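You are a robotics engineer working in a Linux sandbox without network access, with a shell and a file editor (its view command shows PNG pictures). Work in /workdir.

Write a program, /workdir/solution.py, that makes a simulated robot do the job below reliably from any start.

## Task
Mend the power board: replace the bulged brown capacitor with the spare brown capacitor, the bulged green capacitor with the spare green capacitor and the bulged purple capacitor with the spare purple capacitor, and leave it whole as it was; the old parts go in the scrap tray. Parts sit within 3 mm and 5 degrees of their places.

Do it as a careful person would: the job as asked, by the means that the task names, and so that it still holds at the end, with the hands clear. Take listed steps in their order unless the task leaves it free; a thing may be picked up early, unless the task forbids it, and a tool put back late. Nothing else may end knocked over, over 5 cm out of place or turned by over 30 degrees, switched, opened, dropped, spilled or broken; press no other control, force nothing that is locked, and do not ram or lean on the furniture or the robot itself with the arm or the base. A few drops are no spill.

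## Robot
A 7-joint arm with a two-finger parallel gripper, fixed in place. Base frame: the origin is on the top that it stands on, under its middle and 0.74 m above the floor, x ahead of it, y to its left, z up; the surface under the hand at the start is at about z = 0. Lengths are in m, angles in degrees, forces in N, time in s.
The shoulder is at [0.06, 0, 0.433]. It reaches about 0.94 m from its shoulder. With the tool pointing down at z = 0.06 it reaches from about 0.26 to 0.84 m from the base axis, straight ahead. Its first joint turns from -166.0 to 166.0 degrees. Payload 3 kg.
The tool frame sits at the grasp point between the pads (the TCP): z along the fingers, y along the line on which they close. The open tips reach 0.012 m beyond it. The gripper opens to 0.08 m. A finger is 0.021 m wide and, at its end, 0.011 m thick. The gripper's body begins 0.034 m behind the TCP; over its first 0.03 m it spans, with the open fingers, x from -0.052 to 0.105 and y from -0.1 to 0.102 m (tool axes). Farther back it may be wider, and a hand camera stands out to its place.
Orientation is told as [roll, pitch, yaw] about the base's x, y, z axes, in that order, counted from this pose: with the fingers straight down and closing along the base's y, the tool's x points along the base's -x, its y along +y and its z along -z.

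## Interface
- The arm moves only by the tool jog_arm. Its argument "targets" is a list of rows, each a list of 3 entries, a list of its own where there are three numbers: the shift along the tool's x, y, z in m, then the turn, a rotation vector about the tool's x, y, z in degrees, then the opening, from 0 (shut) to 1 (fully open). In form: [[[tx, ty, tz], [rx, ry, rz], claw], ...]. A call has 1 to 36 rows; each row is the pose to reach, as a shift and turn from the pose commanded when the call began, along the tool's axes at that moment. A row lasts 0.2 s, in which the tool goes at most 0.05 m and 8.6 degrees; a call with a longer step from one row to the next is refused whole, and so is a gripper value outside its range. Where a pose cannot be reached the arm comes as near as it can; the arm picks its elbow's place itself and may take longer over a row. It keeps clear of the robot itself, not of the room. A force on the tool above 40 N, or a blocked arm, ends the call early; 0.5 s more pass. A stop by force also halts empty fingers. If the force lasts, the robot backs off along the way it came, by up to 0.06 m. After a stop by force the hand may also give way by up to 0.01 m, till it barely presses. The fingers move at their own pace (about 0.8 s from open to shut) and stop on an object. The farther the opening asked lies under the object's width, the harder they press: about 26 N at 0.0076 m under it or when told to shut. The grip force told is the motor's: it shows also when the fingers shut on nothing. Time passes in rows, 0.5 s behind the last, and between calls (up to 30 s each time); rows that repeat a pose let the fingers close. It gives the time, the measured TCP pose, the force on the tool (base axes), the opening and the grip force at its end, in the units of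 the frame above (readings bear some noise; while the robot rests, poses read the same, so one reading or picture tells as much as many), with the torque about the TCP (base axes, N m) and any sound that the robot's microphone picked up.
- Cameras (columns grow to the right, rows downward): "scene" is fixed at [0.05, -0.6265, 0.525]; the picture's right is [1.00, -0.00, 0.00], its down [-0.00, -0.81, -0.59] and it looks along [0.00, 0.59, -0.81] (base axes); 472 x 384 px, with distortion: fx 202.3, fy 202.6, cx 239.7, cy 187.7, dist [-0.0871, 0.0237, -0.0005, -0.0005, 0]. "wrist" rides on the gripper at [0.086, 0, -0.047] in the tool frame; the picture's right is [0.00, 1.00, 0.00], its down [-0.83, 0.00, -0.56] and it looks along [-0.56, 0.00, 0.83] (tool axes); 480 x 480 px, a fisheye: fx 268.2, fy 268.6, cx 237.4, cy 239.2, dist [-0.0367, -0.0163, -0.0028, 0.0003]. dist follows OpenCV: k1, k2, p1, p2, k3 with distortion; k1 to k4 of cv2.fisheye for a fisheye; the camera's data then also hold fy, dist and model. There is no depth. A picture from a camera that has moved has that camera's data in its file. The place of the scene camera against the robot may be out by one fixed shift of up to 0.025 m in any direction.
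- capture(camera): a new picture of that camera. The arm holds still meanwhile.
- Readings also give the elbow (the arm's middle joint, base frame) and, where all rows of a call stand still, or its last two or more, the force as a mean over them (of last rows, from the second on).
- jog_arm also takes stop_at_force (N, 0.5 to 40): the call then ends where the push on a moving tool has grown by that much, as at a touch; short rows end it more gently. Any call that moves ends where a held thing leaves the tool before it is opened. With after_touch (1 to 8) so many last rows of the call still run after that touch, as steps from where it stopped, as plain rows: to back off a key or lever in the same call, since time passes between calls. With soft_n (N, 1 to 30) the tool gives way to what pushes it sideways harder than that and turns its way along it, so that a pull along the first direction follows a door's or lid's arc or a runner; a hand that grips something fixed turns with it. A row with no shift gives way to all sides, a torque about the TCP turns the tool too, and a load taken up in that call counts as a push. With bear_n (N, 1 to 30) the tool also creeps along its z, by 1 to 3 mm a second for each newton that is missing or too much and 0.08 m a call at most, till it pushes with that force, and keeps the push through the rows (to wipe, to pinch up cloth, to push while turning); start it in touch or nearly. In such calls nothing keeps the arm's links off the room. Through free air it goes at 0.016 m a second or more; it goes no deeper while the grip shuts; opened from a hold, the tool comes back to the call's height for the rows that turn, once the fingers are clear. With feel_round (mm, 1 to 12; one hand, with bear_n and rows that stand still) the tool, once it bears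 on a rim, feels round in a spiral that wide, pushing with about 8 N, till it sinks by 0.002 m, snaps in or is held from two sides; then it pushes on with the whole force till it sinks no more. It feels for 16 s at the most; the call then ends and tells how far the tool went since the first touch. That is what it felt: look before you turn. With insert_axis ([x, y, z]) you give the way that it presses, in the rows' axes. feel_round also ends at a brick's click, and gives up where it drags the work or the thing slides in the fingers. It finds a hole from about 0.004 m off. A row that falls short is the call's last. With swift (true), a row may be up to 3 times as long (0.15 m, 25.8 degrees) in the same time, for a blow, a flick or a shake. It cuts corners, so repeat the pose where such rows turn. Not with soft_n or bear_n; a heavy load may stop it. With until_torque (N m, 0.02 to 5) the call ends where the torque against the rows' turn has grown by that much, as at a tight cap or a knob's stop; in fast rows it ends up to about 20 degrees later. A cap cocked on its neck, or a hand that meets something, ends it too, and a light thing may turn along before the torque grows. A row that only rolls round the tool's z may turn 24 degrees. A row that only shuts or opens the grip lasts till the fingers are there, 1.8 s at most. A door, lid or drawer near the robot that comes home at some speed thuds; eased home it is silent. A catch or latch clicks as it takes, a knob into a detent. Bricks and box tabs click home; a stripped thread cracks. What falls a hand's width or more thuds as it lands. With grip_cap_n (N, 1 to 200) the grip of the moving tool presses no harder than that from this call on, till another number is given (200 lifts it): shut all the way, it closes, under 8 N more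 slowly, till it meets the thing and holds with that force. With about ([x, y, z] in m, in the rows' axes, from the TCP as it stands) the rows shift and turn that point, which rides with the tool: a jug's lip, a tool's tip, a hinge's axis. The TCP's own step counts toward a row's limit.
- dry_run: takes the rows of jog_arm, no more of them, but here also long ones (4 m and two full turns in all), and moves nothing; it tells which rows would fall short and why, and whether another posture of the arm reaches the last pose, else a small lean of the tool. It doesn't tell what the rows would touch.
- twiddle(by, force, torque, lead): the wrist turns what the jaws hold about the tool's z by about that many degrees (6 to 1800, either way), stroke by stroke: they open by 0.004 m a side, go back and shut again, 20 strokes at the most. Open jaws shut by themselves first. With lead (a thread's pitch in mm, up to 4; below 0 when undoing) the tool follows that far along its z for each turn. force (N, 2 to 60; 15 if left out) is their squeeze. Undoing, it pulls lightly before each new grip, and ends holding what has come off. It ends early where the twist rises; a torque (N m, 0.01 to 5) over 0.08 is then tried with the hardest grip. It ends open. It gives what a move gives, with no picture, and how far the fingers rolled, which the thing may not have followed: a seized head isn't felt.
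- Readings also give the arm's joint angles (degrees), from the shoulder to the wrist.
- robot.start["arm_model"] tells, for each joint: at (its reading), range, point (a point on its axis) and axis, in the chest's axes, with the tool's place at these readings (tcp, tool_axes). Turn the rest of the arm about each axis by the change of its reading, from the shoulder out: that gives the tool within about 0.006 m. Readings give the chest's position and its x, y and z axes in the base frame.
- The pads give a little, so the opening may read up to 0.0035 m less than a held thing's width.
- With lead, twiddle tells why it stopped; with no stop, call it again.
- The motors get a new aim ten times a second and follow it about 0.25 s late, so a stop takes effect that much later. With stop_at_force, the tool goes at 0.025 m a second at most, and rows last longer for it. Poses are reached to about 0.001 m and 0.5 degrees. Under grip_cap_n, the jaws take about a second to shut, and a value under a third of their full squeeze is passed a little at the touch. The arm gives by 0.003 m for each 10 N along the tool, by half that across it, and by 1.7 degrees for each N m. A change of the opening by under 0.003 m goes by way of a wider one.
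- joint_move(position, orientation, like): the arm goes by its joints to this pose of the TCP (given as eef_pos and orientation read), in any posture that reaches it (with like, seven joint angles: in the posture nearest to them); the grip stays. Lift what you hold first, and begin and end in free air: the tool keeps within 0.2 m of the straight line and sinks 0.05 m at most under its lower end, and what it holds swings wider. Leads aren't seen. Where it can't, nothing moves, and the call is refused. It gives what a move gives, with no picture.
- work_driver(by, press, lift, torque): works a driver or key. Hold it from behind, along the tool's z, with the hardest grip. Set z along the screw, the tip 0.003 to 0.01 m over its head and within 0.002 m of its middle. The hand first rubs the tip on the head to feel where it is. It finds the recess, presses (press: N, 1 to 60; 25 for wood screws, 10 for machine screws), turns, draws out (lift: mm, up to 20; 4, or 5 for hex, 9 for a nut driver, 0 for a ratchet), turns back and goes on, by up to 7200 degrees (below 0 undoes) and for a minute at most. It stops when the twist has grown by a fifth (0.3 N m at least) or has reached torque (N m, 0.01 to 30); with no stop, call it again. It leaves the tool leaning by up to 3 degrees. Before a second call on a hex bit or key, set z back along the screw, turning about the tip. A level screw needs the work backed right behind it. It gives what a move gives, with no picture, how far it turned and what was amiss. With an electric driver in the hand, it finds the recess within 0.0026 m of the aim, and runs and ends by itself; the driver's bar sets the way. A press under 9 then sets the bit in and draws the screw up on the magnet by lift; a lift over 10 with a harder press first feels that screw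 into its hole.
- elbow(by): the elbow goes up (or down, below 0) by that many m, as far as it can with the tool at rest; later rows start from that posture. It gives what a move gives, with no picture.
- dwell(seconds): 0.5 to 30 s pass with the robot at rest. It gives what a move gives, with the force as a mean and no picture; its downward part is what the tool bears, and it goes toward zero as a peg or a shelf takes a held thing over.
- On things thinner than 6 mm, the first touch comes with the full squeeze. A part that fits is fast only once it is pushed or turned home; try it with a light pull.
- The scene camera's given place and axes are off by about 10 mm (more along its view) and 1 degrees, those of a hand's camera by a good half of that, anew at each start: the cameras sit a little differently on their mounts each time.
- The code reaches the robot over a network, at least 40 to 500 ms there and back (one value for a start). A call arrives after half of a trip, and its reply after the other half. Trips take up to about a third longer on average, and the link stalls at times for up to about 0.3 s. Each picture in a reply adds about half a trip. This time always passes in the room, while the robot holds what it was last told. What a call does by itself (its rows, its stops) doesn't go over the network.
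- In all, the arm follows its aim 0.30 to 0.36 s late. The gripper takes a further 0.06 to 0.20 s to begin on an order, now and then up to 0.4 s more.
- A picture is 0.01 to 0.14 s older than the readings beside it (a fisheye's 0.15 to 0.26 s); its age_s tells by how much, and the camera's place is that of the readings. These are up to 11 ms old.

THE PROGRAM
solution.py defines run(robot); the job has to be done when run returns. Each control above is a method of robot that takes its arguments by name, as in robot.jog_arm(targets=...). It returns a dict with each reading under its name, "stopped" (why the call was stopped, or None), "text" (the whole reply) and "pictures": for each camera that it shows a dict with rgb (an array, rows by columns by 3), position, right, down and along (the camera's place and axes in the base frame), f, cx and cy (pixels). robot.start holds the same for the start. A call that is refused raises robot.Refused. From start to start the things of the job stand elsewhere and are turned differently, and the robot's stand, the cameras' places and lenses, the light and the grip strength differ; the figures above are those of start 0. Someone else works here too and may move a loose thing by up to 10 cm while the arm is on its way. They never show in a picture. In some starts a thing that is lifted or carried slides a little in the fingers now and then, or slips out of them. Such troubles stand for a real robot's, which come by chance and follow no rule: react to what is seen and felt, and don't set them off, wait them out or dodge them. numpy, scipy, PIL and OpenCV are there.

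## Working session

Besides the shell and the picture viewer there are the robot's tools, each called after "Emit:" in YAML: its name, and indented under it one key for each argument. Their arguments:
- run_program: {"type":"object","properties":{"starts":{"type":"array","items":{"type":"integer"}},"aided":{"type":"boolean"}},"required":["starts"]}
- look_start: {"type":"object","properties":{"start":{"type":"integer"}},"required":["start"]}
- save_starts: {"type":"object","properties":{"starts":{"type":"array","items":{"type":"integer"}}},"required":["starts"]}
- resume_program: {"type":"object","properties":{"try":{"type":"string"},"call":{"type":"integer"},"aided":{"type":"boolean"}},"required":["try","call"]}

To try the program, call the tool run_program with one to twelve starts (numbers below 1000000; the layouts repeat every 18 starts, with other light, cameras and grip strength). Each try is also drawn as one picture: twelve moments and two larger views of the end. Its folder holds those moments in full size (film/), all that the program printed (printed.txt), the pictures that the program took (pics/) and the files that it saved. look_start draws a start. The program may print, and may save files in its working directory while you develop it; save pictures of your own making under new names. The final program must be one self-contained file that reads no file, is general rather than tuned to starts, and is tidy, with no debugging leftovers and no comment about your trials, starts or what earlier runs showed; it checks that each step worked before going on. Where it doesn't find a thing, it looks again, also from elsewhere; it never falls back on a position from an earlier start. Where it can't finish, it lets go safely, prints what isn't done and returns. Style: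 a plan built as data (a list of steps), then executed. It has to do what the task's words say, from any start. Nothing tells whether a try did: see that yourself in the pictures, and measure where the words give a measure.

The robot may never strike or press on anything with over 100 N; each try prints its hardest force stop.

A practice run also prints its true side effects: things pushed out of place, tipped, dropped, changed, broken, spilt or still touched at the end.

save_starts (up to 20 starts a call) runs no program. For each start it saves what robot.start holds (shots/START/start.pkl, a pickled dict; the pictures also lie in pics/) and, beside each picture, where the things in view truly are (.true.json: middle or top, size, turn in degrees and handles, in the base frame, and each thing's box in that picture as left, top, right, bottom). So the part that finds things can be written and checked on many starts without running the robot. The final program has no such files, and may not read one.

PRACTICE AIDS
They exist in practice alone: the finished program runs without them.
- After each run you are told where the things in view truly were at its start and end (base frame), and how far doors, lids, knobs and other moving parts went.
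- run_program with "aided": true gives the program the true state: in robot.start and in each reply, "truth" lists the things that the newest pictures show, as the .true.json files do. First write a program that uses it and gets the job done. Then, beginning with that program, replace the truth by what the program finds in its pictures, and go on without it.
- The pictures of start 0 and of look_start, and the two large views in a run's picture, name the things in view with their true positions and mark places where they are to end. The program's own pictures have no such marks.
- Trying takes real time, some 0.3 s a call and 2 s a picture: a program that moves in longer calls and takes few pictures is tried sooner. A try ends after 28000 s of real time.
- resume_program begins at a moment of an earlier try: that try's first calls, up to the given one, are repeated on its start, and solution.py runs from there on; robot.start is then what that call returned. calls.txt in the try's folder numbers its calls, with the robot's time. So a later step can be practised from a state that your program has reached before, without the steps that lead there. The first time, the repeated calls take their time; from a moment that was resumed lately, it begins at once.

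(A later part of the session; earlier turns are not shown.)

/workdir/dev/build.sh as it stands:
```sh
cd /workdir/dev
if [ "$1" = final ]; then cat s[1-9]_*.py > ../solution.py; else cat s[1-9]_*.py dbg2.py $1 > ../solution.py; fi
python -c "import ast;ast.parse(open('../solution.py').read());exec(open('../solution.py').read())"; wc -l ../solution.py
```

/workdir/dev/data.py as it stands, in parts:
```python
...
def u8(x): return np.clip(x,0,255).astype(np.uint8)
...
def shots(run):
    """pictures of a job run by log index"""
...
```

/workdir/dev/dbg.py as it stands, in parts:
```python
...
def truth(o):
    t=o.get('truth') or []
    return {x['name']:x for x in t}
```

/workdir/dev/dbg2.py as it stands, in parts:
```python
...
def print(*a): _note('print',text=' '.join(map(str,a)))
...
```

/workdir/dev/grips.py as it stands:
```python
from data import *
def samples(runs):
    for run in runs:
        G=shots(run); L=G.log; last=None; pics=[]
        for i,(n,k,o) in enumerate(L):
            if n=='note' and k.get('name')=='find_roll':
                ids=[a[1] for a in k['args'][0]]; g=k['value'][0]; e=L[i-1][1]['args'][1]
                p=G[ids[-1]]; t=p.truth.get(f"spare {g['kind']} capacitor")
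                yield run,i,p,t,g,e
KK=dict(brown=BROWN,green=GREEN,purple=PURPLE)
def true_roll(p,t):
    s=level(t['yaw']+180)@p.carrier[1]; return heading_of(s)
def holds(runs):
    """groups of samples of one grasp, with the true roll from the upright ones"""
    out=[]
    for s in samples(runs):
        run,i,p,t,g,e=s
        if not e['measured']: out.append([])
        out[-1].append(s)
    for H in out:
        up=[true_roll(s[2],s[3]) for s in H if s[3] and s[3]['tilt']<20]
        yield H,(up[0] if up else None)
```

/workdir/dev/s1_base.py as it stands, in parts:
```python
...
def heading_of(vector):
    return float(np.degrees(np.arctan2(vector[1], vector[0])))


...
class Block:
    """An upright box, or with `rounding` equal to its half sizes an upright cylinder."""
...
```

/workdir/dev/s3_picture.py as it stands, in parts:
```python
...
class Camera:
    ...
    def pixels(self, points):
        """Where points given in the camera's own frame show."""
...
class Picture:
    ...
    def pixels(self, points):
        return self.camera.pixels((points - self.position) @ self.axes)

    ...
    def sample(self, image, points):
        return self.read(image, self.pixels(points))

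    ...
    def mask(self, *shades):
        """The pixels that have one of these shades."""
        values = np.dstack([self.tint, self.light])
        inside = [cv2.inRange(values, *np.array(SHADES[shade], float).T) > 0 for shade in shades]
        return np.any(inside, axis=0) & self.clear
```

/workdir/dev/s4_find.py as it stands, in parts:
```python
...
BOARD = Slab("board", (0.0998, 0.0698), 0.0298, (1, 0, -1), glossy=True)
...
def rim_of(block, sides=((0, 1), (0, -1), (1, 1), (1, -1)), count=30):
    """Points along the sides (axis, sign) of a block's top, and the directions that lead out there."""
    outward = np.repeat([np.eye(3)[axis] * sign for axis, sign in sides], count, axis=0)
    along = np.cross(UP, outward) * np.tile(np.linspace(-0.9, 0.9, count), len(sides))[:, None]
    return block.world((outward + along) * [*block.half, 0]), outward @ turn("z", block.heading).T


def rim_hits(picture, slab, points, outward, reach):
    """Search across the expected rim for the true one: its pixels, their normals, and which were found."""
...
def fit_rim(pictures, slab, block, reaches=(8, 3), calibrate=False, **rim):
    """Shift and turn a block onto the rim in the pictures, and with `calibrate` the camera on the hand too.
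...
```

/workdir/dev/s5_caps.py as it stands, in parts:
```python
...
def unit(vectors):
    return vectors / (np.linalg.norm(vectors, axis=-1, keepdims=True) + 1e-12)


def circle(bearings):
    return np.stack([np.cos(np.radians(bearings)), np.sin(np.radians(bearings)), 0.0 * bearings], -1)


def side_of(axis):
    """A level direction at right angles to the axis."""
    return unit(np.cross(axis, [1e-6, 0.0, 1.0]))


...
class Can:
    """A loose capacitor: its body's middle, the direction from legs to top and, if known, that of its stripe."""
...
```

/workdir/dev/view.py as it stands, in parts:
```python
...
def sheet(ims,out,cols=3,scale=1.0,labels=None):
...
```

```bash
cd /workdir/dev; sh build.sh
```

```text
1821 ../solution.py
```

Emit:
run_program:
  starts: [0,1,2,3,4,5]
  aided: true

```text
start 0: the program ran to its end; ended at 959 s after 529 calls; force stops 0; side effects: none; picture: runs/024_start0/film.png
truly, at the start (base frame, m): dead power board middle [0.132, -0.31, 0.031], turned -88.0 degrees; spare brown capacitor middle [-0.025, -0.457, 0.009], turned 95.0 degrees; spare green capacitor middle [0.081, -0.522, 0.008], turned -114.0 degrees; spare purple capacitor middle [0.057, -0.653, 0.006], turned 5.0 degrees; bulged brown capacitor middle [0.095, -0.282, 0.045], turned -88.0 degrees; bulged green capacitor middle [0.136, -0.356, 0.041], turned -88.0 degrees; bulged purple capacitor middle [0.099, -0.392, 0.039], turned -88.0 degrees; scrap top [0.168, -0.542, 0.004], turned -92.0 degrees; repair leaflet middle [0.417, -0.479, 0.133], turned -80.0 degrees; orange plug middle [0.328, -0.216, 0.009], turned -90.0 degrees; red plug middle [0.328, -0.181, 0.009], turned -90.0 degrees; orange lead middle [0.441, -0.216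, 0.006]; red lead middle [0.441, -0.181, 0.006]; purple plug middle [0.328, -0.146, 0.009], turned -90.0 degrees; purple lead middle [0.441, -0.146, 0.006]; pink plug middle [0.328, -0.111, 0.009], turned -90.0 degrees
truly, at the end (base frame, m): dead power board middle [0.132, -0.31, 0.031], turned -88.0 degrees; spare brown capacitor middle [0.095, -0.282, 0.043], turned -88.0 degrees; spare green capacitor middle [0.136, -0.357, 0.04], turned -88.0 degrees; spare purple capacitor middle [0.099, -0.392, 0.038], turned -88.0 degrees; bulged brown capacitor middle [0.174, -0.573, 0.013], turned -150.0 degrees; bulged green capacitor middle [0.164, -0.533, 0.012], turned -136.0 degrees; bulged purple capacitor middle [0.19, -0.504, 0.01], turned -73.0 degrees; scrap top [0.168, -0.542, 0.004], turned -92.0 degrees; scrap tray middle [0.168, -0.542, 0.014], turned -92.0 degrees; orange plug middle [0.328, -0.216, 0.009], turned -90.0 degrees; red plug middle [0.328, -0.181, 0.009], turned -90.0 degrees; repair leaflet middle [0.417, -0.479, 0.133], turned -80.0 degrees; spares tray middle [-0.029, -0.594, 0.007], turned -105.0 degrees; purple plug middle [0.328, -0.146, 0.009], turned -90.0 degrees; pink plug middle [0.328, -0.111, 0.009], turned -90.0 degrees; white plug middle [0.328, -0.076, 0.009], turned -90.0 degrees
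12 of 12 cpu 191 ['the legs of the spare purple capacitor do not go in']

start 1: the program ran to its end; ended at 736 s after 388 calls; force stops 0; side effects: none; picture: runs/024_start1/film.png
truly, at the start (base frame, m): dead power board middle [0.276, 0.129, 0.031], turned 22.0 degrees; spare brown capacitor middle [0.607, 0.282, 0.009], turned -49.0 degrees; spare green capacitor middle [0.524, 0.257, 0.008], turned 29.0 degrees; spare purple capacitor middle [0.587, 0.34, 0.006], turned -93.0 degrees; bulged brown capacitor middle [0.262, 0.084, 0.045], turned 22.0 degrees; bulged green capacitor middle [0.318, 0.148, 0.041], turned 22.0 degrees; bulged purple capacitor middle [0.364, 0.125, 0.039], turned 22.0 degrees; scrap top [0.418, 0.41, 0.004], turned 36.0 degrees; repair leaflet middle [0.169, 0.516, 0.133], turned 40.0 degrees; dusting brush middle [0.351, 0.681, 0.065], turned -135.0 degrees; dust blower middle [0.404, 0.635, 0.059], turned -135.0 degrees; scrap tray middle [0.418, 0.41, 0.014], turned 36.0 degrees; orange plug middle [0.027, 0.279, 0.009], turned 45.0 degrees; screen spray middle [0.401, 0.73, 0.062], turned 45.0 degrees; swab tube middle [0.454, 0.684, 0.047], turned 45.0 degrees; red plug middle [0.002, 0.254, 0.009], turned 45.0 degrees
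truly, at the end (base frame, m): dead power board middle [0.276, 0.129, 0.031], turned 22.0 degrees; spare brown capacitor middle [0.262, 0.084, 0.043], turned 22.0 degrees; spare green capacitor middle [0.303, -0.017, 0.008], turned -135.0 degrees; spare purple capacitor middle [0.587, 0.34, 0.006], turned -93.0 degrees; bulged brown capacitor middle [0.414, 0.391, 0.013], turned -15.0 degrees; bulged green capacitor middle [0.426, 0.454, 0.012], turned 44.0 degrees; bulged purple capacitor middle [0.364, 0.125, 0.039], turned 22.0 degrees; scrap top [0.418, 0.41, 0.004], turned 36.0 degrees; spares tray middle [0.469, 0.283, 0.007], turned 47.0 degrees
8 of 12 cpu 182 ['the board has moved', 'the board has moved', 'the board has moved', 'the board has moved', 'the board has moved', 'the board has moved', 'the board has moved', 'Not done: seat the spare green capacitor; put the bulged purple capacitor in the scrap tray; seat the spare purple capacitor; check the mended board']

start 2: the simulator could not run this start; take another

start 3: the program ran to its end; ended at 2496 s after 1104 calls; force stops 0; side effects: none; picture: runs/024_start3/film.png
truly, at the start (base frame, m): dead power board middle [0.233, -0.183, 0.031], turned -46.0 degrees; spare brown capacitor middle [0.2, -0.361, 0.009], turned -30.0 degrees; spare green capacitor middle [0.034, -0.301, 0.008], turned 129.0 degrees; spare purple capacitor middle [0.276, -0.518, 0.006], turned 17.0 degrees; bulged brown capacitor middle [0.186, -0.186, 0.045], turned -46.0 degrees; bulged green capacitor middle [0.267, -0.215, 0.041], turned -46.0 degrees; bulged purple capacitor middle [0.263, -0.265, 0.039], turned -46.0 degrees; scrap top [0.417, -0.323, 0.004], turned -49.0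 degrees; spares tray middle [0.339, -0.46, 0.007], turned -48.0 degrees; scrap tray middle [0.417, -0.323, 0.014], turned -49.0 degrees; dust blower middle [0.635, -0.334, 0.059], turned 135.0 degrees; repair leaflet middle [0.505, -0.105, 0.133], turned -49.0 degrees
truly, at the end (base frame, m): dead power board middle [0.233, -0.183, 0.031], turned -46.0 degrees; spare brown capacitor middle [0.186, -0.186, 0.043], turned 134.0 degrees; spare green capacitor middle [0.267, -0.215, 0.04], turned -46.0 degrees; spare purple capacitor middle [0.014, -0.267, 0.006], turned 135.0 degrees; bulged brown capacitor middle [0.398, -0.344, 0.013], turned -99.0 degrees; bulged green capacitor middle [0.46, -0.345, 0.012], turned 39.0 degrees; bulged purple capacitor middle [0.413, -0.29, 0.01], turned -111.0 degrees; scrap top [0.417, -0.323, 0.004], turned -49.0 degrees; spares tray middle [0.341, -0.464, 0.007], turned -48.0 degrees; scrap tray middle [0.417, -0.323, 0.014], turned -49.0 degrees; orange plug middle [0.279, 0.044, 0.009], turned -45.0 degrees
10 of 12 cpu 357 ['the spare brown capacitor is no longer where it was', 'the legs of the spare purple capacitor do not go in', 'the legs of the spare purple capacitor do not go in', 'the legs of the spare purple capacitor do not go in', 'the legs of the spare purple capacitor do not go in', 'the legs of the spare purple capacitor do not go in', 'the legs of the spare purple capacitor do not go in', 'the legs of the spare purple capacitor do not go in', 'Not done: seat the spare purple capacitor; check the mended board']

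start 4: the program ran to its end; ended at 2435 s after 1059 calls; force stops 0; side effects: none; picture: runs/024_start4/film.png
truly, at the start (base frame, m): dead power board middle [0.304, -0.046, 0.031], turned 8.0 degrees; spare brown capacitor middle [0.464, 0.087, 0.009], turned -92.0 degrees; spare green capacitor middle [0.538, -0.181, 0.008], turned -151.0 degrees; spare purple capacitor middle [0.458, -0.186, 0.006], turned 157.0 degrees; bulged brown capacitor middle [0.279, -0.085, 0.045], turned 8.0 degrees; bulged green capacitor middle [0.349, -0.038, 0.041], turned 8.0 degrees; bulged purple capacitor middle [0.388, -0.071, 0.039], turned 8.0 degrees; scrap top [0.569, 0.054, 0.004], turned -1.0 degrees; repair leaflet middle [0.478, 0.262, 0.133], turned 8.0 degrees; scrap tray middle [0.569, 0.054, 0.014], turned -1.0 degrees; dust blower middle [0.735, 0.213, 0.059], turned 180.0 degrees; dusting brush middle [0.73, 0.283, 0.065], turned 180.0 degrees; spares tray middle [0.603, -0.078, 0.007], turned 4.0 degrees; swab tube middle [0.805, 0.213, 0.047], turned 0.0 degrees; screen spray middle [0.8, 0.283, 0.062], turned 0.0 degrees; orange plug middle [0.216, 0.228, 0.009], turned 0.0 degrees
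truly, at the end (base frame, m): dead power board middle [0.304, -0.046, 0.031], turned 8.0 degrees; spare brown capacitor middle [0.279, -0.086, 0.043], turned 8.0 degrees; spare green capacitor middle [0.349, -0.038, 0.04], turned 8.0 degrees; spare purple capacitor middle [0.469, -0.183, 0.006], turned 180.0 degrees; bulged brown capacitor middle [0.573, 0.046, 0.013], turned 121.0 degrees; bulged green capacitor middle [0.531, 0.083, 0.012], turned -14.0 degrees; bulged purple capacitor middle [0.51, 0.034, 0.01], turned -140.0 degrees; scrap top [0.569, 0.054, 0.004], turned -1.0 degrees; spares tray middle [0.605, -0.078, 0.007], turned 4.0 degrees; scrap tray middle [0.569, 0.054, 0.014], turned -1.0 degrees; repair leaflet middle [0.478, 0.262, 0.133], turned 8.0 degrees
10 of 12 cpu 334 ['the legs of the spare purple capacitor do not go in', 'the legs of the spare purple capacitor do not go in', 'the legs of the spare purple capacitor do not go in', 'the legs of the spare purple capacitor do not go in', 'the legs of the spare purple capacitor do not go in', 'the sound top of the spare purple capacitor does not show in the fingers', 'the legs of the spare purple capacitor do not go in', 'Not done: seat the spare purple capacitor; check the mended board']

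start 5: the simulator could not run this start; take another
```

```bash
cd /workdir/dev; ls /workdir/runs/024_start2 /workdir/runs/024_start5 2>&1 | head; python tr.py 024_start3 110 290 -q | cut -c1-170; echo; python tr.py 024_start3 520 700 -q | cut -c1-170 | head -60
```

```text
/workdir/runs/024_start2:
pics
printed.txt
solution.py

/workdir/runs/024_start5:
pics
printed.txt
solution.py
110 == scrap_old (brown)
122 == inspect ((bulged brown) [ 416.8 -322.2   38. ])
131     fit_can (can(brown [ 396.7 -320.     8.5] -14) 0.542)
133 >>> Done: put the bulged brown capacitor in the scrap tray
134 == take_spare (brown)
135 == pick_up ((spare brown))
137   dry: would fall short: row 1 (row 1: joint 7 at its end (1 is at the shoulder); short by 0.068 m and 54.0 degrees; another posture of the arm reaches the l
144     fit_can (can(brown [ 235.7 -283.9    8.8] -59) 0.255)
145 >>> the spare brown capacitor is no longer where it was
146 == recover ()
149 == take_spare (brown)
150 == pick_up ((spare brown))
151 == inspect ((spare brown) [ 201.1 -358.     8.8])
161     fit_can (can(brown [ 169.9 -297.2    9.8] 135) 0.817)
169     fit_can (can(brown [ 169.8 -296.5    9.8] 135) 0.573)
174 == stand_spare_up (brown)
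175 == lay_at_edge ()
186 == take_by_top ((spare brown))
187 == find_stripe ((spare brown))
197     fit_can (can(brown [ 100.8 -353.1    9.2] -134) 0.851)
198     stripe_of [ 62.7 -60.6 996.2]
208     fit_can (can(brown [ 101.  -353.6    9.2] -135) 0.805)
217     locate_grip (grip([-3.4 -0.1 -3.2] l0.9 r5.1) 0.542)
218     find_roll (grip([-3.4 -0.1 -3.2] l0.9 r29.9) 0.843)
219 == turn_spare_for_socket (brown)
221 == seat_spare (brown)
222 == plug (board ((-0.03 -0.036)) (180))
227 joint_move REFUSED it found no way there; nothing moved
229 joint_move REFUSED it found no way there; nothing moved
235     locate_grip (grip([-3.4 -0.1 -3. ] l0.5 r29.9) 0.51)
236     find_roll (grip([-3.4 -0.1 -3. ] l0.5 r29.6) 0.843)
240     locate_grip (grip([-3.4 -0.1 -3. ] l0.6 r29.6) 0.503)
241     find_roll (grip([-3.4 -0.1 -3. ] l0.6 r29.7) 0.839)
242     find_holes ([ 186.5 -186.3   29.8] 0.713)
243 == push_in (([ 183.3 -185.3   58.7] (3, 3)) board)
246   c184 t275 jog_a {'bear_n': 10, 'feel_round': 3} [ 183.6 -185.3   58.8] [  0  -1 -16] F [ 1.  -0.1  1.5] op17.0 snap stopped in row 3: it sank and bears again, or is
251     lid_at (0.00118 0.538)
252 >>> Done: seat the spare brown capacitor
253 == take_out_old (green)
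263   c198 t295 jog_a  [ 266.7 -214.8   65.1] [  0   0 -46] F [ 0.8 -0.8 -1. ] op14.7 pop 
267     find_holes ([ 266.4 -214.5   29.8] 0.83)
268 == scrap_old (green)
269   dry: would fall short: row 1 (row 1: joint 6, 7 at its end (1 is at the shoulder); short by 0.045 m and 16.0 degrees; another posture of the arm reaches th
271 joint_move REFUSED it found no way there; nothing moved
282 == inspect ((bulged green) [ 449.  -340.4   31. ])

529     fit_can (can(purple [  75.5 -336.3    6.5] -135) 0.766)
538     locate_grip (grip([-5.8  0.3 -3.6] l1.2 r179.9) 0.599)
539     find_roll (grip([-5.8  0.3 -3.6] l1.2 r190.6) 0.897)
540 == turn_spare_for_socket (purple)
542 == seat_spare (purple)
543 == plug (board ((0.08 -0.036)) (180))
553     locate_grip (grip([-5.8  0.  -3.5] l-0.6 r190.6) 0.63)
554     find_roll (grip([-5.8  0.  -3.5] l-0.6 r189.7) 0.913)
558     locate_grip (grip([-5.8  0.  -3.4] l-0.7 r189.7) 0.631)
559     find_roll (grip([-5.8  0.  -3.4] l-0.7 r189.6) 0.907)
560     find_holes ([ 262.4 -265.5   29.8] 0.99)
561 == push_in (([ 267.1 -269.    47.4] (3, 3)) board)
569     locate_grip (grip([-5.8 -0.1 -3.6] l-0.1 r189.6) 0.624)
570     find_roll (grip([-5.8 -0.1 -3.6] l-0.1 r189.5) 0.92)
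571     find_holes ([ 262.3 -265.3   29.8] 0.949)
572 == push_in (([ 267.  -268.7   47.2] (3, 3)) board)
580     locate_grip (grip([-5.8 -0.  -3.6] l-2.0 r189.5) 0.627)
581     find_roll (grip([-5.8 -0.  -3.6] l-2.0 r190.1) 0.933)
582     find_holes ([ 262.7 -265.4   29.8] 0.918)
583 == push_in (([ 267.7 -268.6   47.4] (3, 3)) board)
591     locate_grip (grip([-5.8  0.  -3.7] l-3.8 r190.1) 0.617)
592     find_roll (grip([-5.8  0.  -3.7] l-3.8 r190.5) 0.931)
593     find_holes ([ 262.4 -264.8   29.8] 0.933)
594 == push_in (([ 267.1 -268.6   47.5] (3, 3)) board)
600 == put_down ()
601   dry: would fall short: row 1 (row 1: joint 5, 6 at its end (1 is at the shoulder); short by 0.143 m and 59.0 degrees; another posture of the arm reaches th
609 >>> the legs of the spare purple capacitor do not go in
610 == recover ()
613 == take_spare (purple)
614 == pick_up ((spare purple))
615 == inspect ((spare purple) [  17.2 -266.1   12.3])
624     fit_can (can(purple [  11.5 -273.4    8.8] 45) 0.814)
632     fit_can (can(purple [  11.2 -273.6    8.8] -136) 0.71)
637 == stand_spare_up (purple)
638 == lay_at_edge ()
648 == take_by_top ((spare purple))
649 == find_stripe ((spare purple))
660     fit_can (can(purple [  34.6 -291.3    6.4] -134) 0.767)
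661     stripe_of [ -62.4   60.9 -996.2]
671     fit_can (can(purple [  35.4 -290.6    6.4] -136) 0.736)
680     locate_grip (grip([-6.1  0.3 -2.8] l0.9 r-174.8) 0.571)
681     find_roll (grip([-6.1  0.3 -2.8] l0.9 r-166.6) 0.867)
682 == turn_spare_for_socket (purple)
684 == seat_spare (purple)
685 == plug (board ((0.08 -0.036)) (180))
694     locate_grip (grip([-6.1 -0.  -2.7] l-1.1 r-166.6) 0.611)
695     find_roll (grip([-6.1 -0.  -2.7] l-1.1 r-167.4) 0.903)
699     locate_grip (grip([-6.1 -0.1 -2.7] l-0.9 r-167.4) 0.616)
700     find_roll (grip([-6.1 -0.1 -2.7] l-0.9 r-167.4) 0.903)
```

```bash
cd /workdir/dev; cat > t.py <<'E'
from grips import *
ims=[];lab=[]
for n in (0,1,3,4):
    G=shots(f'024_start{n}'); L=G.log; c=0
    for i,(_,k,o) in enumerate(L):
        if _=='note' and k.get('name')=='stripe_of' and c<4:
            c+=1
            v=k['args'][1]; can=Can(KK[v['kind']],v['centre'],v['axis'])
            first=side_of(can.axis); B=np.array([first,np.cross(can.axis,first),can.axis]); N=circle(np.arange(0,360,3))@B
            pts=can.centre+N[:,None]*can.kind.radius+can.axis*np.linspace(-.6,.6,40)[:,None]*can.kind.length
            row=[];crops=[]
            for a in k['args'][0]:
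                p=G[a[1]]; s=p.position-can.centre; f=N@unit(s)
                row.append(u8(p.sample(p.rgb,pts)*(f>0.15)[:,None,None]*1.3)); u,w=p.pixels(can.centre).astype(int)
                crops.append(cv2.resize(u8(p.rgb[w-40:w+40,u-40:u+40]*1.3),(60,60),interpolation=cv2.INTER_AREA))
            im=np.hstack(row+[np.vstack((crops*2)[:2])]); y=int(heading_of(B@k['value'])%360/3); im[y,:6]=(255,0,0)
            ims.append(im); lab.append(f'{n}{v["kind"][:2]} {i}')
sheet(ims,'/workdir/v/a.png',4,2.6,lab)
E
python t.py
```

```text
(no output)
```

View /workdir/v/a.png

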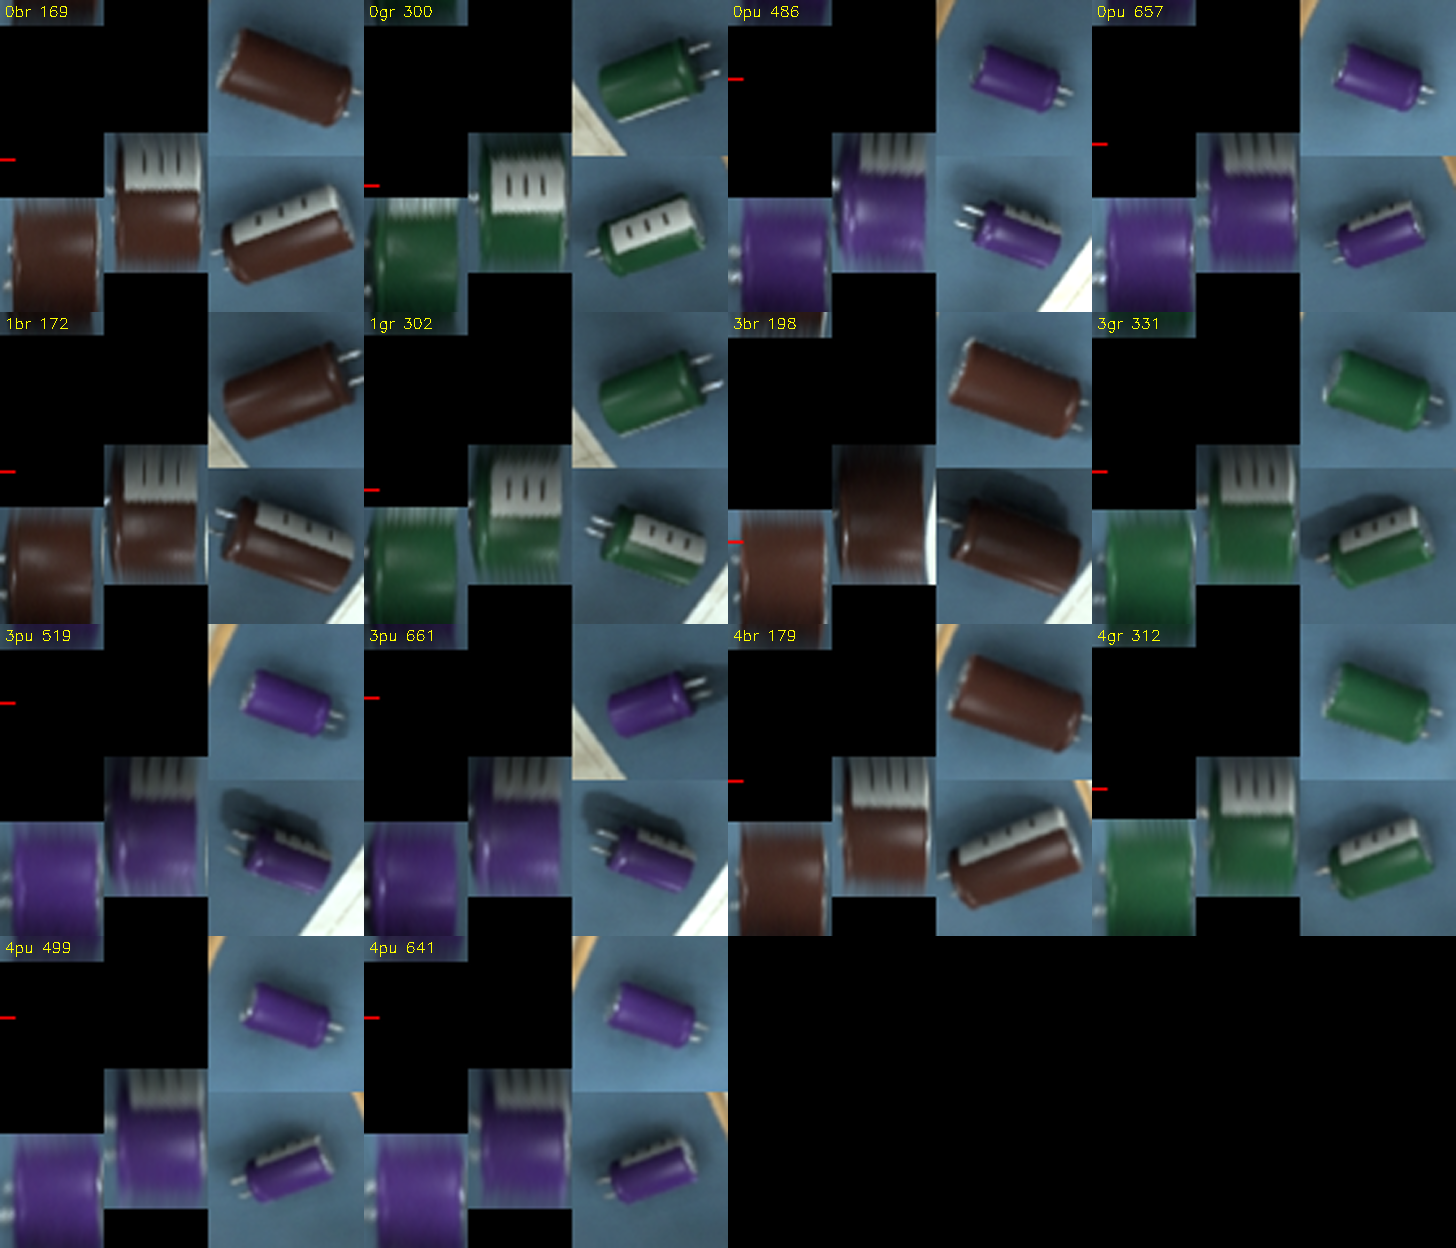

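```bash
cd /workdir/dev; cat > stripes.py <<'E'
from grips import *
def cases(runs,most=4):
    for run in runs:
        G=shots(run); L=G.log; c=0
        for i,(_,k,o) in enumerate(L):
            if _=='note' and k.get('name')=='stripe_of' and c<most:
                c+=1; v=k['args'][1]
                yield run,i,Can(KK[v['kind']],v['centre'],v['axis']),[G[a[1]] for a in k['args'][0]],k['value']
E
cat > t.py <<'E'
from stripes import *
for run,i,can,P,_ in cases([f'024_start{n}' for n in (0,1,3,4)],3):
    first=side_of(can.axis); B=np.array([first,np.cross(can.axis,first),can.axis]); b=np.arange(150,400,10); N=circle(b)@B
    pts=can.centre+N[:,None]*can.kind.radius+can.axis*np.linspace(-.2,.4,14)[:,None]*can.kind.length
    for p in P:
        f=N@unit(p.position-can.centre)
        t=np.median(np.linalg.norm(p.sample(p.tint,pts),axis=-1),axis=1)
        print(run[-1],can.kind.colour[:2],' '.join(f'{int(x*100):3d}' if ff>0.2 else '  .' for x,ff in zip(t,f)))
E
python t.py
```

```text
0 br   .   .   .   .   .   .   .   .  13   4  26  42  39  32  36  48  53  56  56  55  55  43  15  12   .
0 br   .  16  11   9   8   7   6  18  34  22  28  44  53  52  39  11   8   .   .   .   .   .   .   .   .
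0 gr   .   .   .   .   .   .   .   .  16  20  45  86  86  78  71  76  77  71  93 110 118 110  79  55   .
0 gr   .  44  45  23   9   7   7   6   6  10  56  86 100  98  81  58  46   .   .   .   .   .   .   .   .
0 pu   .   .   .   .   .   .   .   .  36  45  68  90  88  77  80  98 105 106 109 113 110  92  63  45   .
0 pu   .  13  10   8   7  33  86  89  81  69  71  78  82  74  62  44  36   .   .   .   .   .   .   .   .
1 br   .   .   .   .   .   .   .   .   8  14  41  53  44  33  34  38  37  28  42  54  57  45  15   8   .
1 br   .  14  11   9   7   6   6  20  37  26  27  34  34  23  22   6   9   .   .   .   .   .   .   .   .
1 gr   .   .   .   .   .   .   .   .  28  42  74  92  81  68  68  76  69  65  89 103 109  92  63  47   .
1 gr   .  26  18  10   8   7   6   6   9  43  59  65  65  57  54  42  37   .   .   .   .   .   .   .   .
3 br   .   .   .   .   .   .   .   .  14   4  26  45  46  42  43  46  49  50  50  50  48  37  13   9   .
3 br   .   7  15  34  42  44  43  44  40  34  34  39  35  27  21   5  10   .   .   .   .   .   .   .   .
3 gr   .   .   .   .   .   .   .   .  43  52  73  88  90  86  88  95 100 104 107 110 111 102  75  55   .
3 gr   .  14  11   9   9   8   8  30  78  73  78  87  94  94  78  57  46   .   .   .   .   .   .   .   .
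3 pu   .   .   .   .   .   .   .   .  38  48  71  92  96  88  88  99 104 106 108 109 105  90  62  45   .
3 pu   .  12   9   8   7  20  75  86  83  77  72  75  70  60  51  40  34   .   .   .   .   .   .   .   .
4 br   .   .   .   .   .   .   .   .  14   6  26  43  41  35  38  46  49  51  52  52  49  38  17  11   .
4 br   .  12  10   8   7   7   4  38  29  21  26  44  49  46  25   7  17   .   .   .   .   .   .   .   .
4 gr   .   .   .   .   .   .   .   .  42  50  68  81  83  77  81  87  90  93  96  98  96  81  61  47   .
4 gr   .  15  11   8   7   7   8  31  75  64  69  82  90  90  77  58  47   .   .   .   .   .   .   .   .
4 pu   .   .   .   .   .   .   .   .  37  46  66  87  89  84  84  92  97  99 101 101  98  80  54  40   .
4 pu   .  14  11   9   9  40  86  85  77  68  74  88  96  88  63  43  35   .   .   .   .   .   .   .   .
```

```bash
cd /workdir/dev; python tr.py 024_start1 318 365 | cut -c1-150 | grep -v dry; cat > t.py <<'E'
from data import *
G=shots('024_start1'); ims=[]
for i in G.ids:
    if 325<i<350:
        p=G[i]; t=p.truth.get('dead power board'); im=u8(p.rgb).copy()
        b=Block(np.array(t['centre'][:2]),t['yaw'],BOARD.half,BOARD.top)
        bb,ag=fit_rim([p],BOARD,b); print(i,ag,(bb.centre-b.centre)*1000,bb.heading-b.heading)
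        px,nn,f=rim_hits(p,BOARD,*rim_of(b),3)
        for q,ff in zip(px,f): cv2.circle(im,tuple(int(round(x)) for x in q),1,(255,0,0) if ff else (0,0,255),-1)
        ims.append(im)
sheet(ims,'/workdir/v/a.png',2,1.2)
E
python t.py
```

```text
318   c245 t432 jog_a  [498.  163.7  52.3] [-53  90 -98] F [-0.5  0.6  0. ] op14.9  
320   capture
321     locate_grip (grip([-4.3  0.2 -5.2] l-0.8 r64.9) 0.609)
322     find_roll (grip([-4.3  0.2 -5.2] l-0.8 r61.7) 0.826)
323 == turn_spare_for_socket (green)
324 == stand_in_foam ()
326   c249 t440 joint  [470.9 285.6 133.4] [ 0 15 45] F [0.4 1.3 0.6] op14.9  
328   capture
329     find_holes ([469.4 282.4  13. ] 0.373)
330     find_holes ([469.3 282.3  13. ] 0.255)
331     find_holes ([440.9 251.3  13. ] 0.311)
332     find_holes ([441.  251.3  13. ] 0.469)
333     find_holes ([497.  313.6  13. ] 0.3)
334     find_holes ([497.  313.6  13. ] 0.223)
335 == plug (foam ((0 0) (0.04 0)) (0 180))
337   c253 t447 joint  [469.  278.4  78. ] [  0   1 109] F [-0.9 -0.9 -0.6] op14.9  
340   capture
341     locate_grip (grip([-4.3  0.3 -5.4] l-0.5 r61.7) 0.644)
342     find_roll (grip([-4.3  0.3 -5.4] l-0.5 r61.7) 0.86)
343   c257 t452 jog_a {'stop_at_force': 6.0} [471.9 276.9  54.1] [  0   0 110] F [ 0.7  0.2 -0.7] op14.9  
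345   capture
346     locate_grip (grip([-4.3  0.2 -5.3] l-0.7 r61.7) 0.62)
347     find_roll (grip([-4.3  0.2 -5.3] l-0.7 r61.8) 0.857)
348     find_holes ([469.2 282.5  13. ] 0.514)
349 == push_in (([470.9 278.5  32.7] (3, 3)) foam)
350   c260 t457 jog_a {'stop_at_force': 4.0} [470.6 279.1  41.5] [  0   0 110] F [-0.1  0.4 -0.3] op14.9  
351   c261 t459 jog_a {'stop_at_force': 3.0} [470.9 278.9  32.9] [  0   0 110] F [1.  0.3 1.3] op14.9  stopped in row 4: the force on the tool changed
352   c262 t460 jog_a  [470.9 278.9  32.9] [  0   0 110] F [-0.7  1.  -0.9] op24.0  
353   c263 t462 jog_a  [471.3 279.1  78. ] [  0   0 110] F [-1.1  0.7 -0.2] op24.0  
354 == pick_up ((spare green))
328 [[29  0 12  0]] [ 2.27  -1.741] 0.4969351625488798
340 [[13  0  3  0]] [ 2.97  -1.803] 0.3683300086138033
345 [[2 0 1 0]] [-2.875  3.606] -4.13839098315427
```

View /workdir/v/a.png

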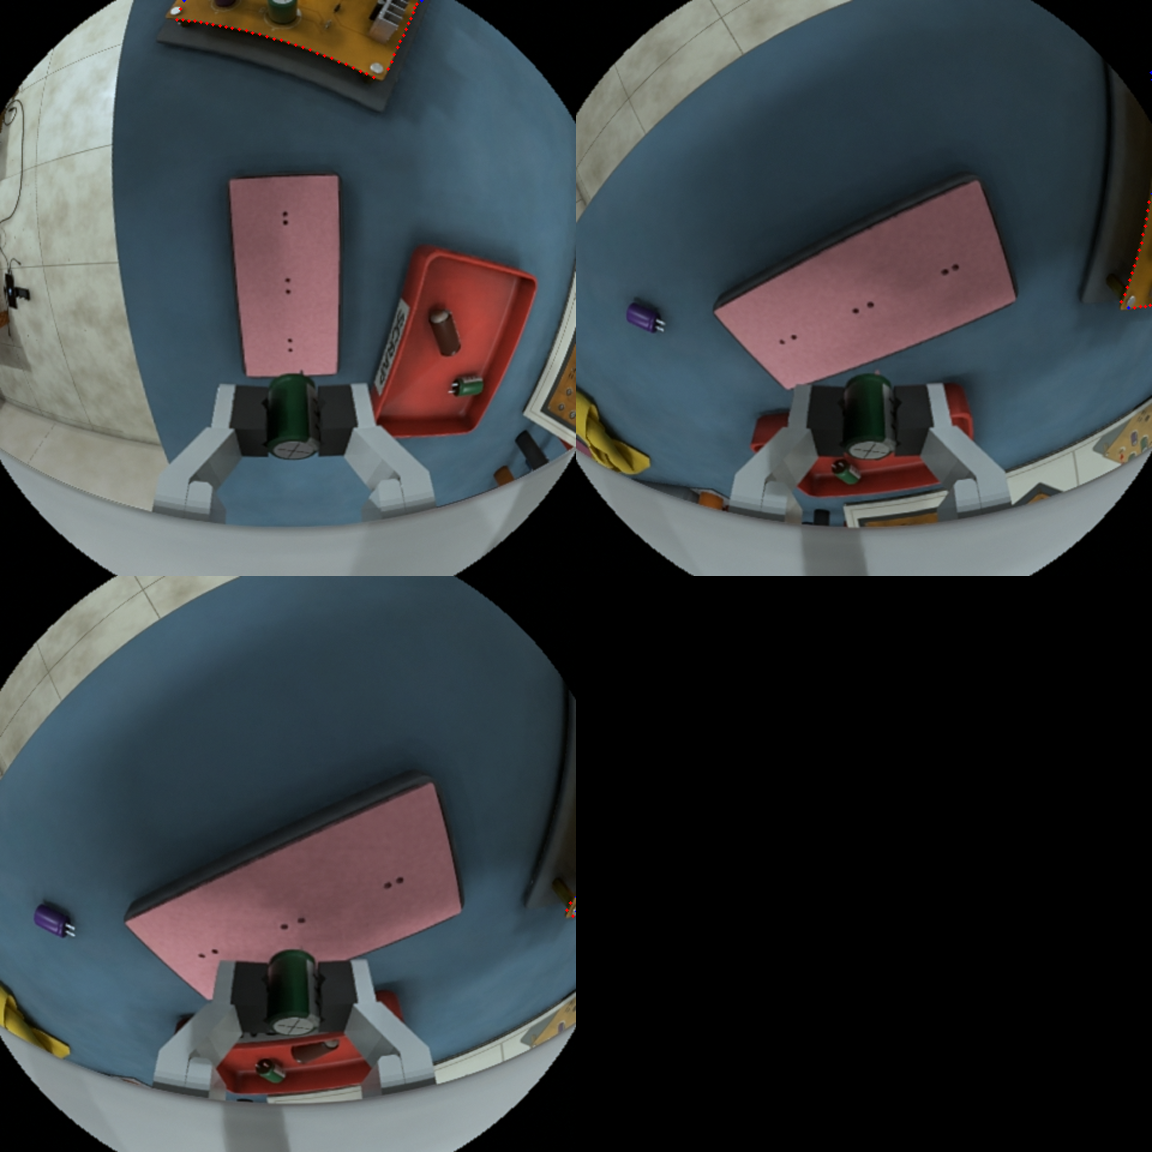

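```bash
cd /workdir/dev; python tr.py 024_start1 354 430 | cut -c1-150 | grep -v dry | tail -42 | head -24; cat > t.py <<'E'
from data import *
G=shots('024_start1'); L=G.log; ims=[]
j=[i for i,(n,k,o) in enumerate(L) if n=='note' and k.get('name')=='find_again'][0]
for i in [max(i for i in G.ids if i<j)]:
        p=G[i]; t=p.truth.get('dead power board'); im=u8(p.rgb).copy()
        b=Block(np.array(t['centre'][:2]),t['yaw'],BOARD.half,BOARD.top)
        bb,ag=fit_rim([p],BOARD,b); print(i,ag,(bb.centre-b.centre)*1000,bb.heading-b.heading)
        px,nn,f=rim_hits(p,BOARD,*rim_of(b),3)
        for q,ff in zip(px,f): cv2.circle(im,tuple(int(round(x)) for x in q),1,(255,0,0) if ff else (0,0,255),-1)
        ims+=[im,u8(p.mask('board','glare')*255.)]
sheet(ims,'/workdir/v/a.png',2,1.3)
E
python t.py
```

```text
374   capture
375     fit_can (can(green [469.1 282.6  25.5] U) 0.409)
376   c284 t494 jog_a  [469.2 281.7  65.5] [ 0  0 63] F [-0.1  0.5 -0.1] op24.0  
377   c285 t497 jog_a {'stop_at_force': 4.0} [468.9 282.   35.9] [ 0  0 63] F [-0.3  0.6  0.3] op24.0  
378   c286 t499 jog_a  [468.9 281.9  35.8] [ 0  0 63] F [-0.1 -0.1  0.3] op14.9  
379   c287 t502 jog_a  [469.  281.4  80.8] [ 0  0 63] F [-0.4 -0.4  0.1] op14.9  
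381   capture
382     locate_grip (grip([-0.7  0.1 -2.9] l-1.0 r15.0) 0.48)
383     find_roll (grip([-0.7  0.1 -2.9] l-1.0 r14.5) 0.888)
384 == seat_spare (green)
385 == plug (board ((0.046 0.002)) (180))
387   c291 t511 joint  [483.5 289.8 110.6] [ 0  0 63] F [-0.1  0.2  0. ] op14.9  
388   c292 t514 joint  [319.1 147.  126.5] [ 0  1 37] F [ 0.6  0.4 -0.6] op14.9  
389   c293 t517 joint  [317.8 147.   97. ] [ 0  1 37] F [-0.7  0.8  0. ] op14.9  
392   capture
393   c297 t524 jog_a  [316.8 147.4 128.1] [ 0  1 37] F [ 0.2 -0.6 -0.6] op14.9  
394 == find_again (board)
396   c299 t531 joint  [287.4 141.8 266.1] [ 0 28 45] F [ 0.1 -0.9  0. ] op14.9  
398   capture
399     find_slab block([276.5 128.9] 22.5)
400 >>> the board has moved
401 == recover ()
403 == take_spare (green)
404 == stand_spare_up (green)
392 [[ 5  0 12 27]] [ 0.884 -0.813] 0.31324277628548103
```

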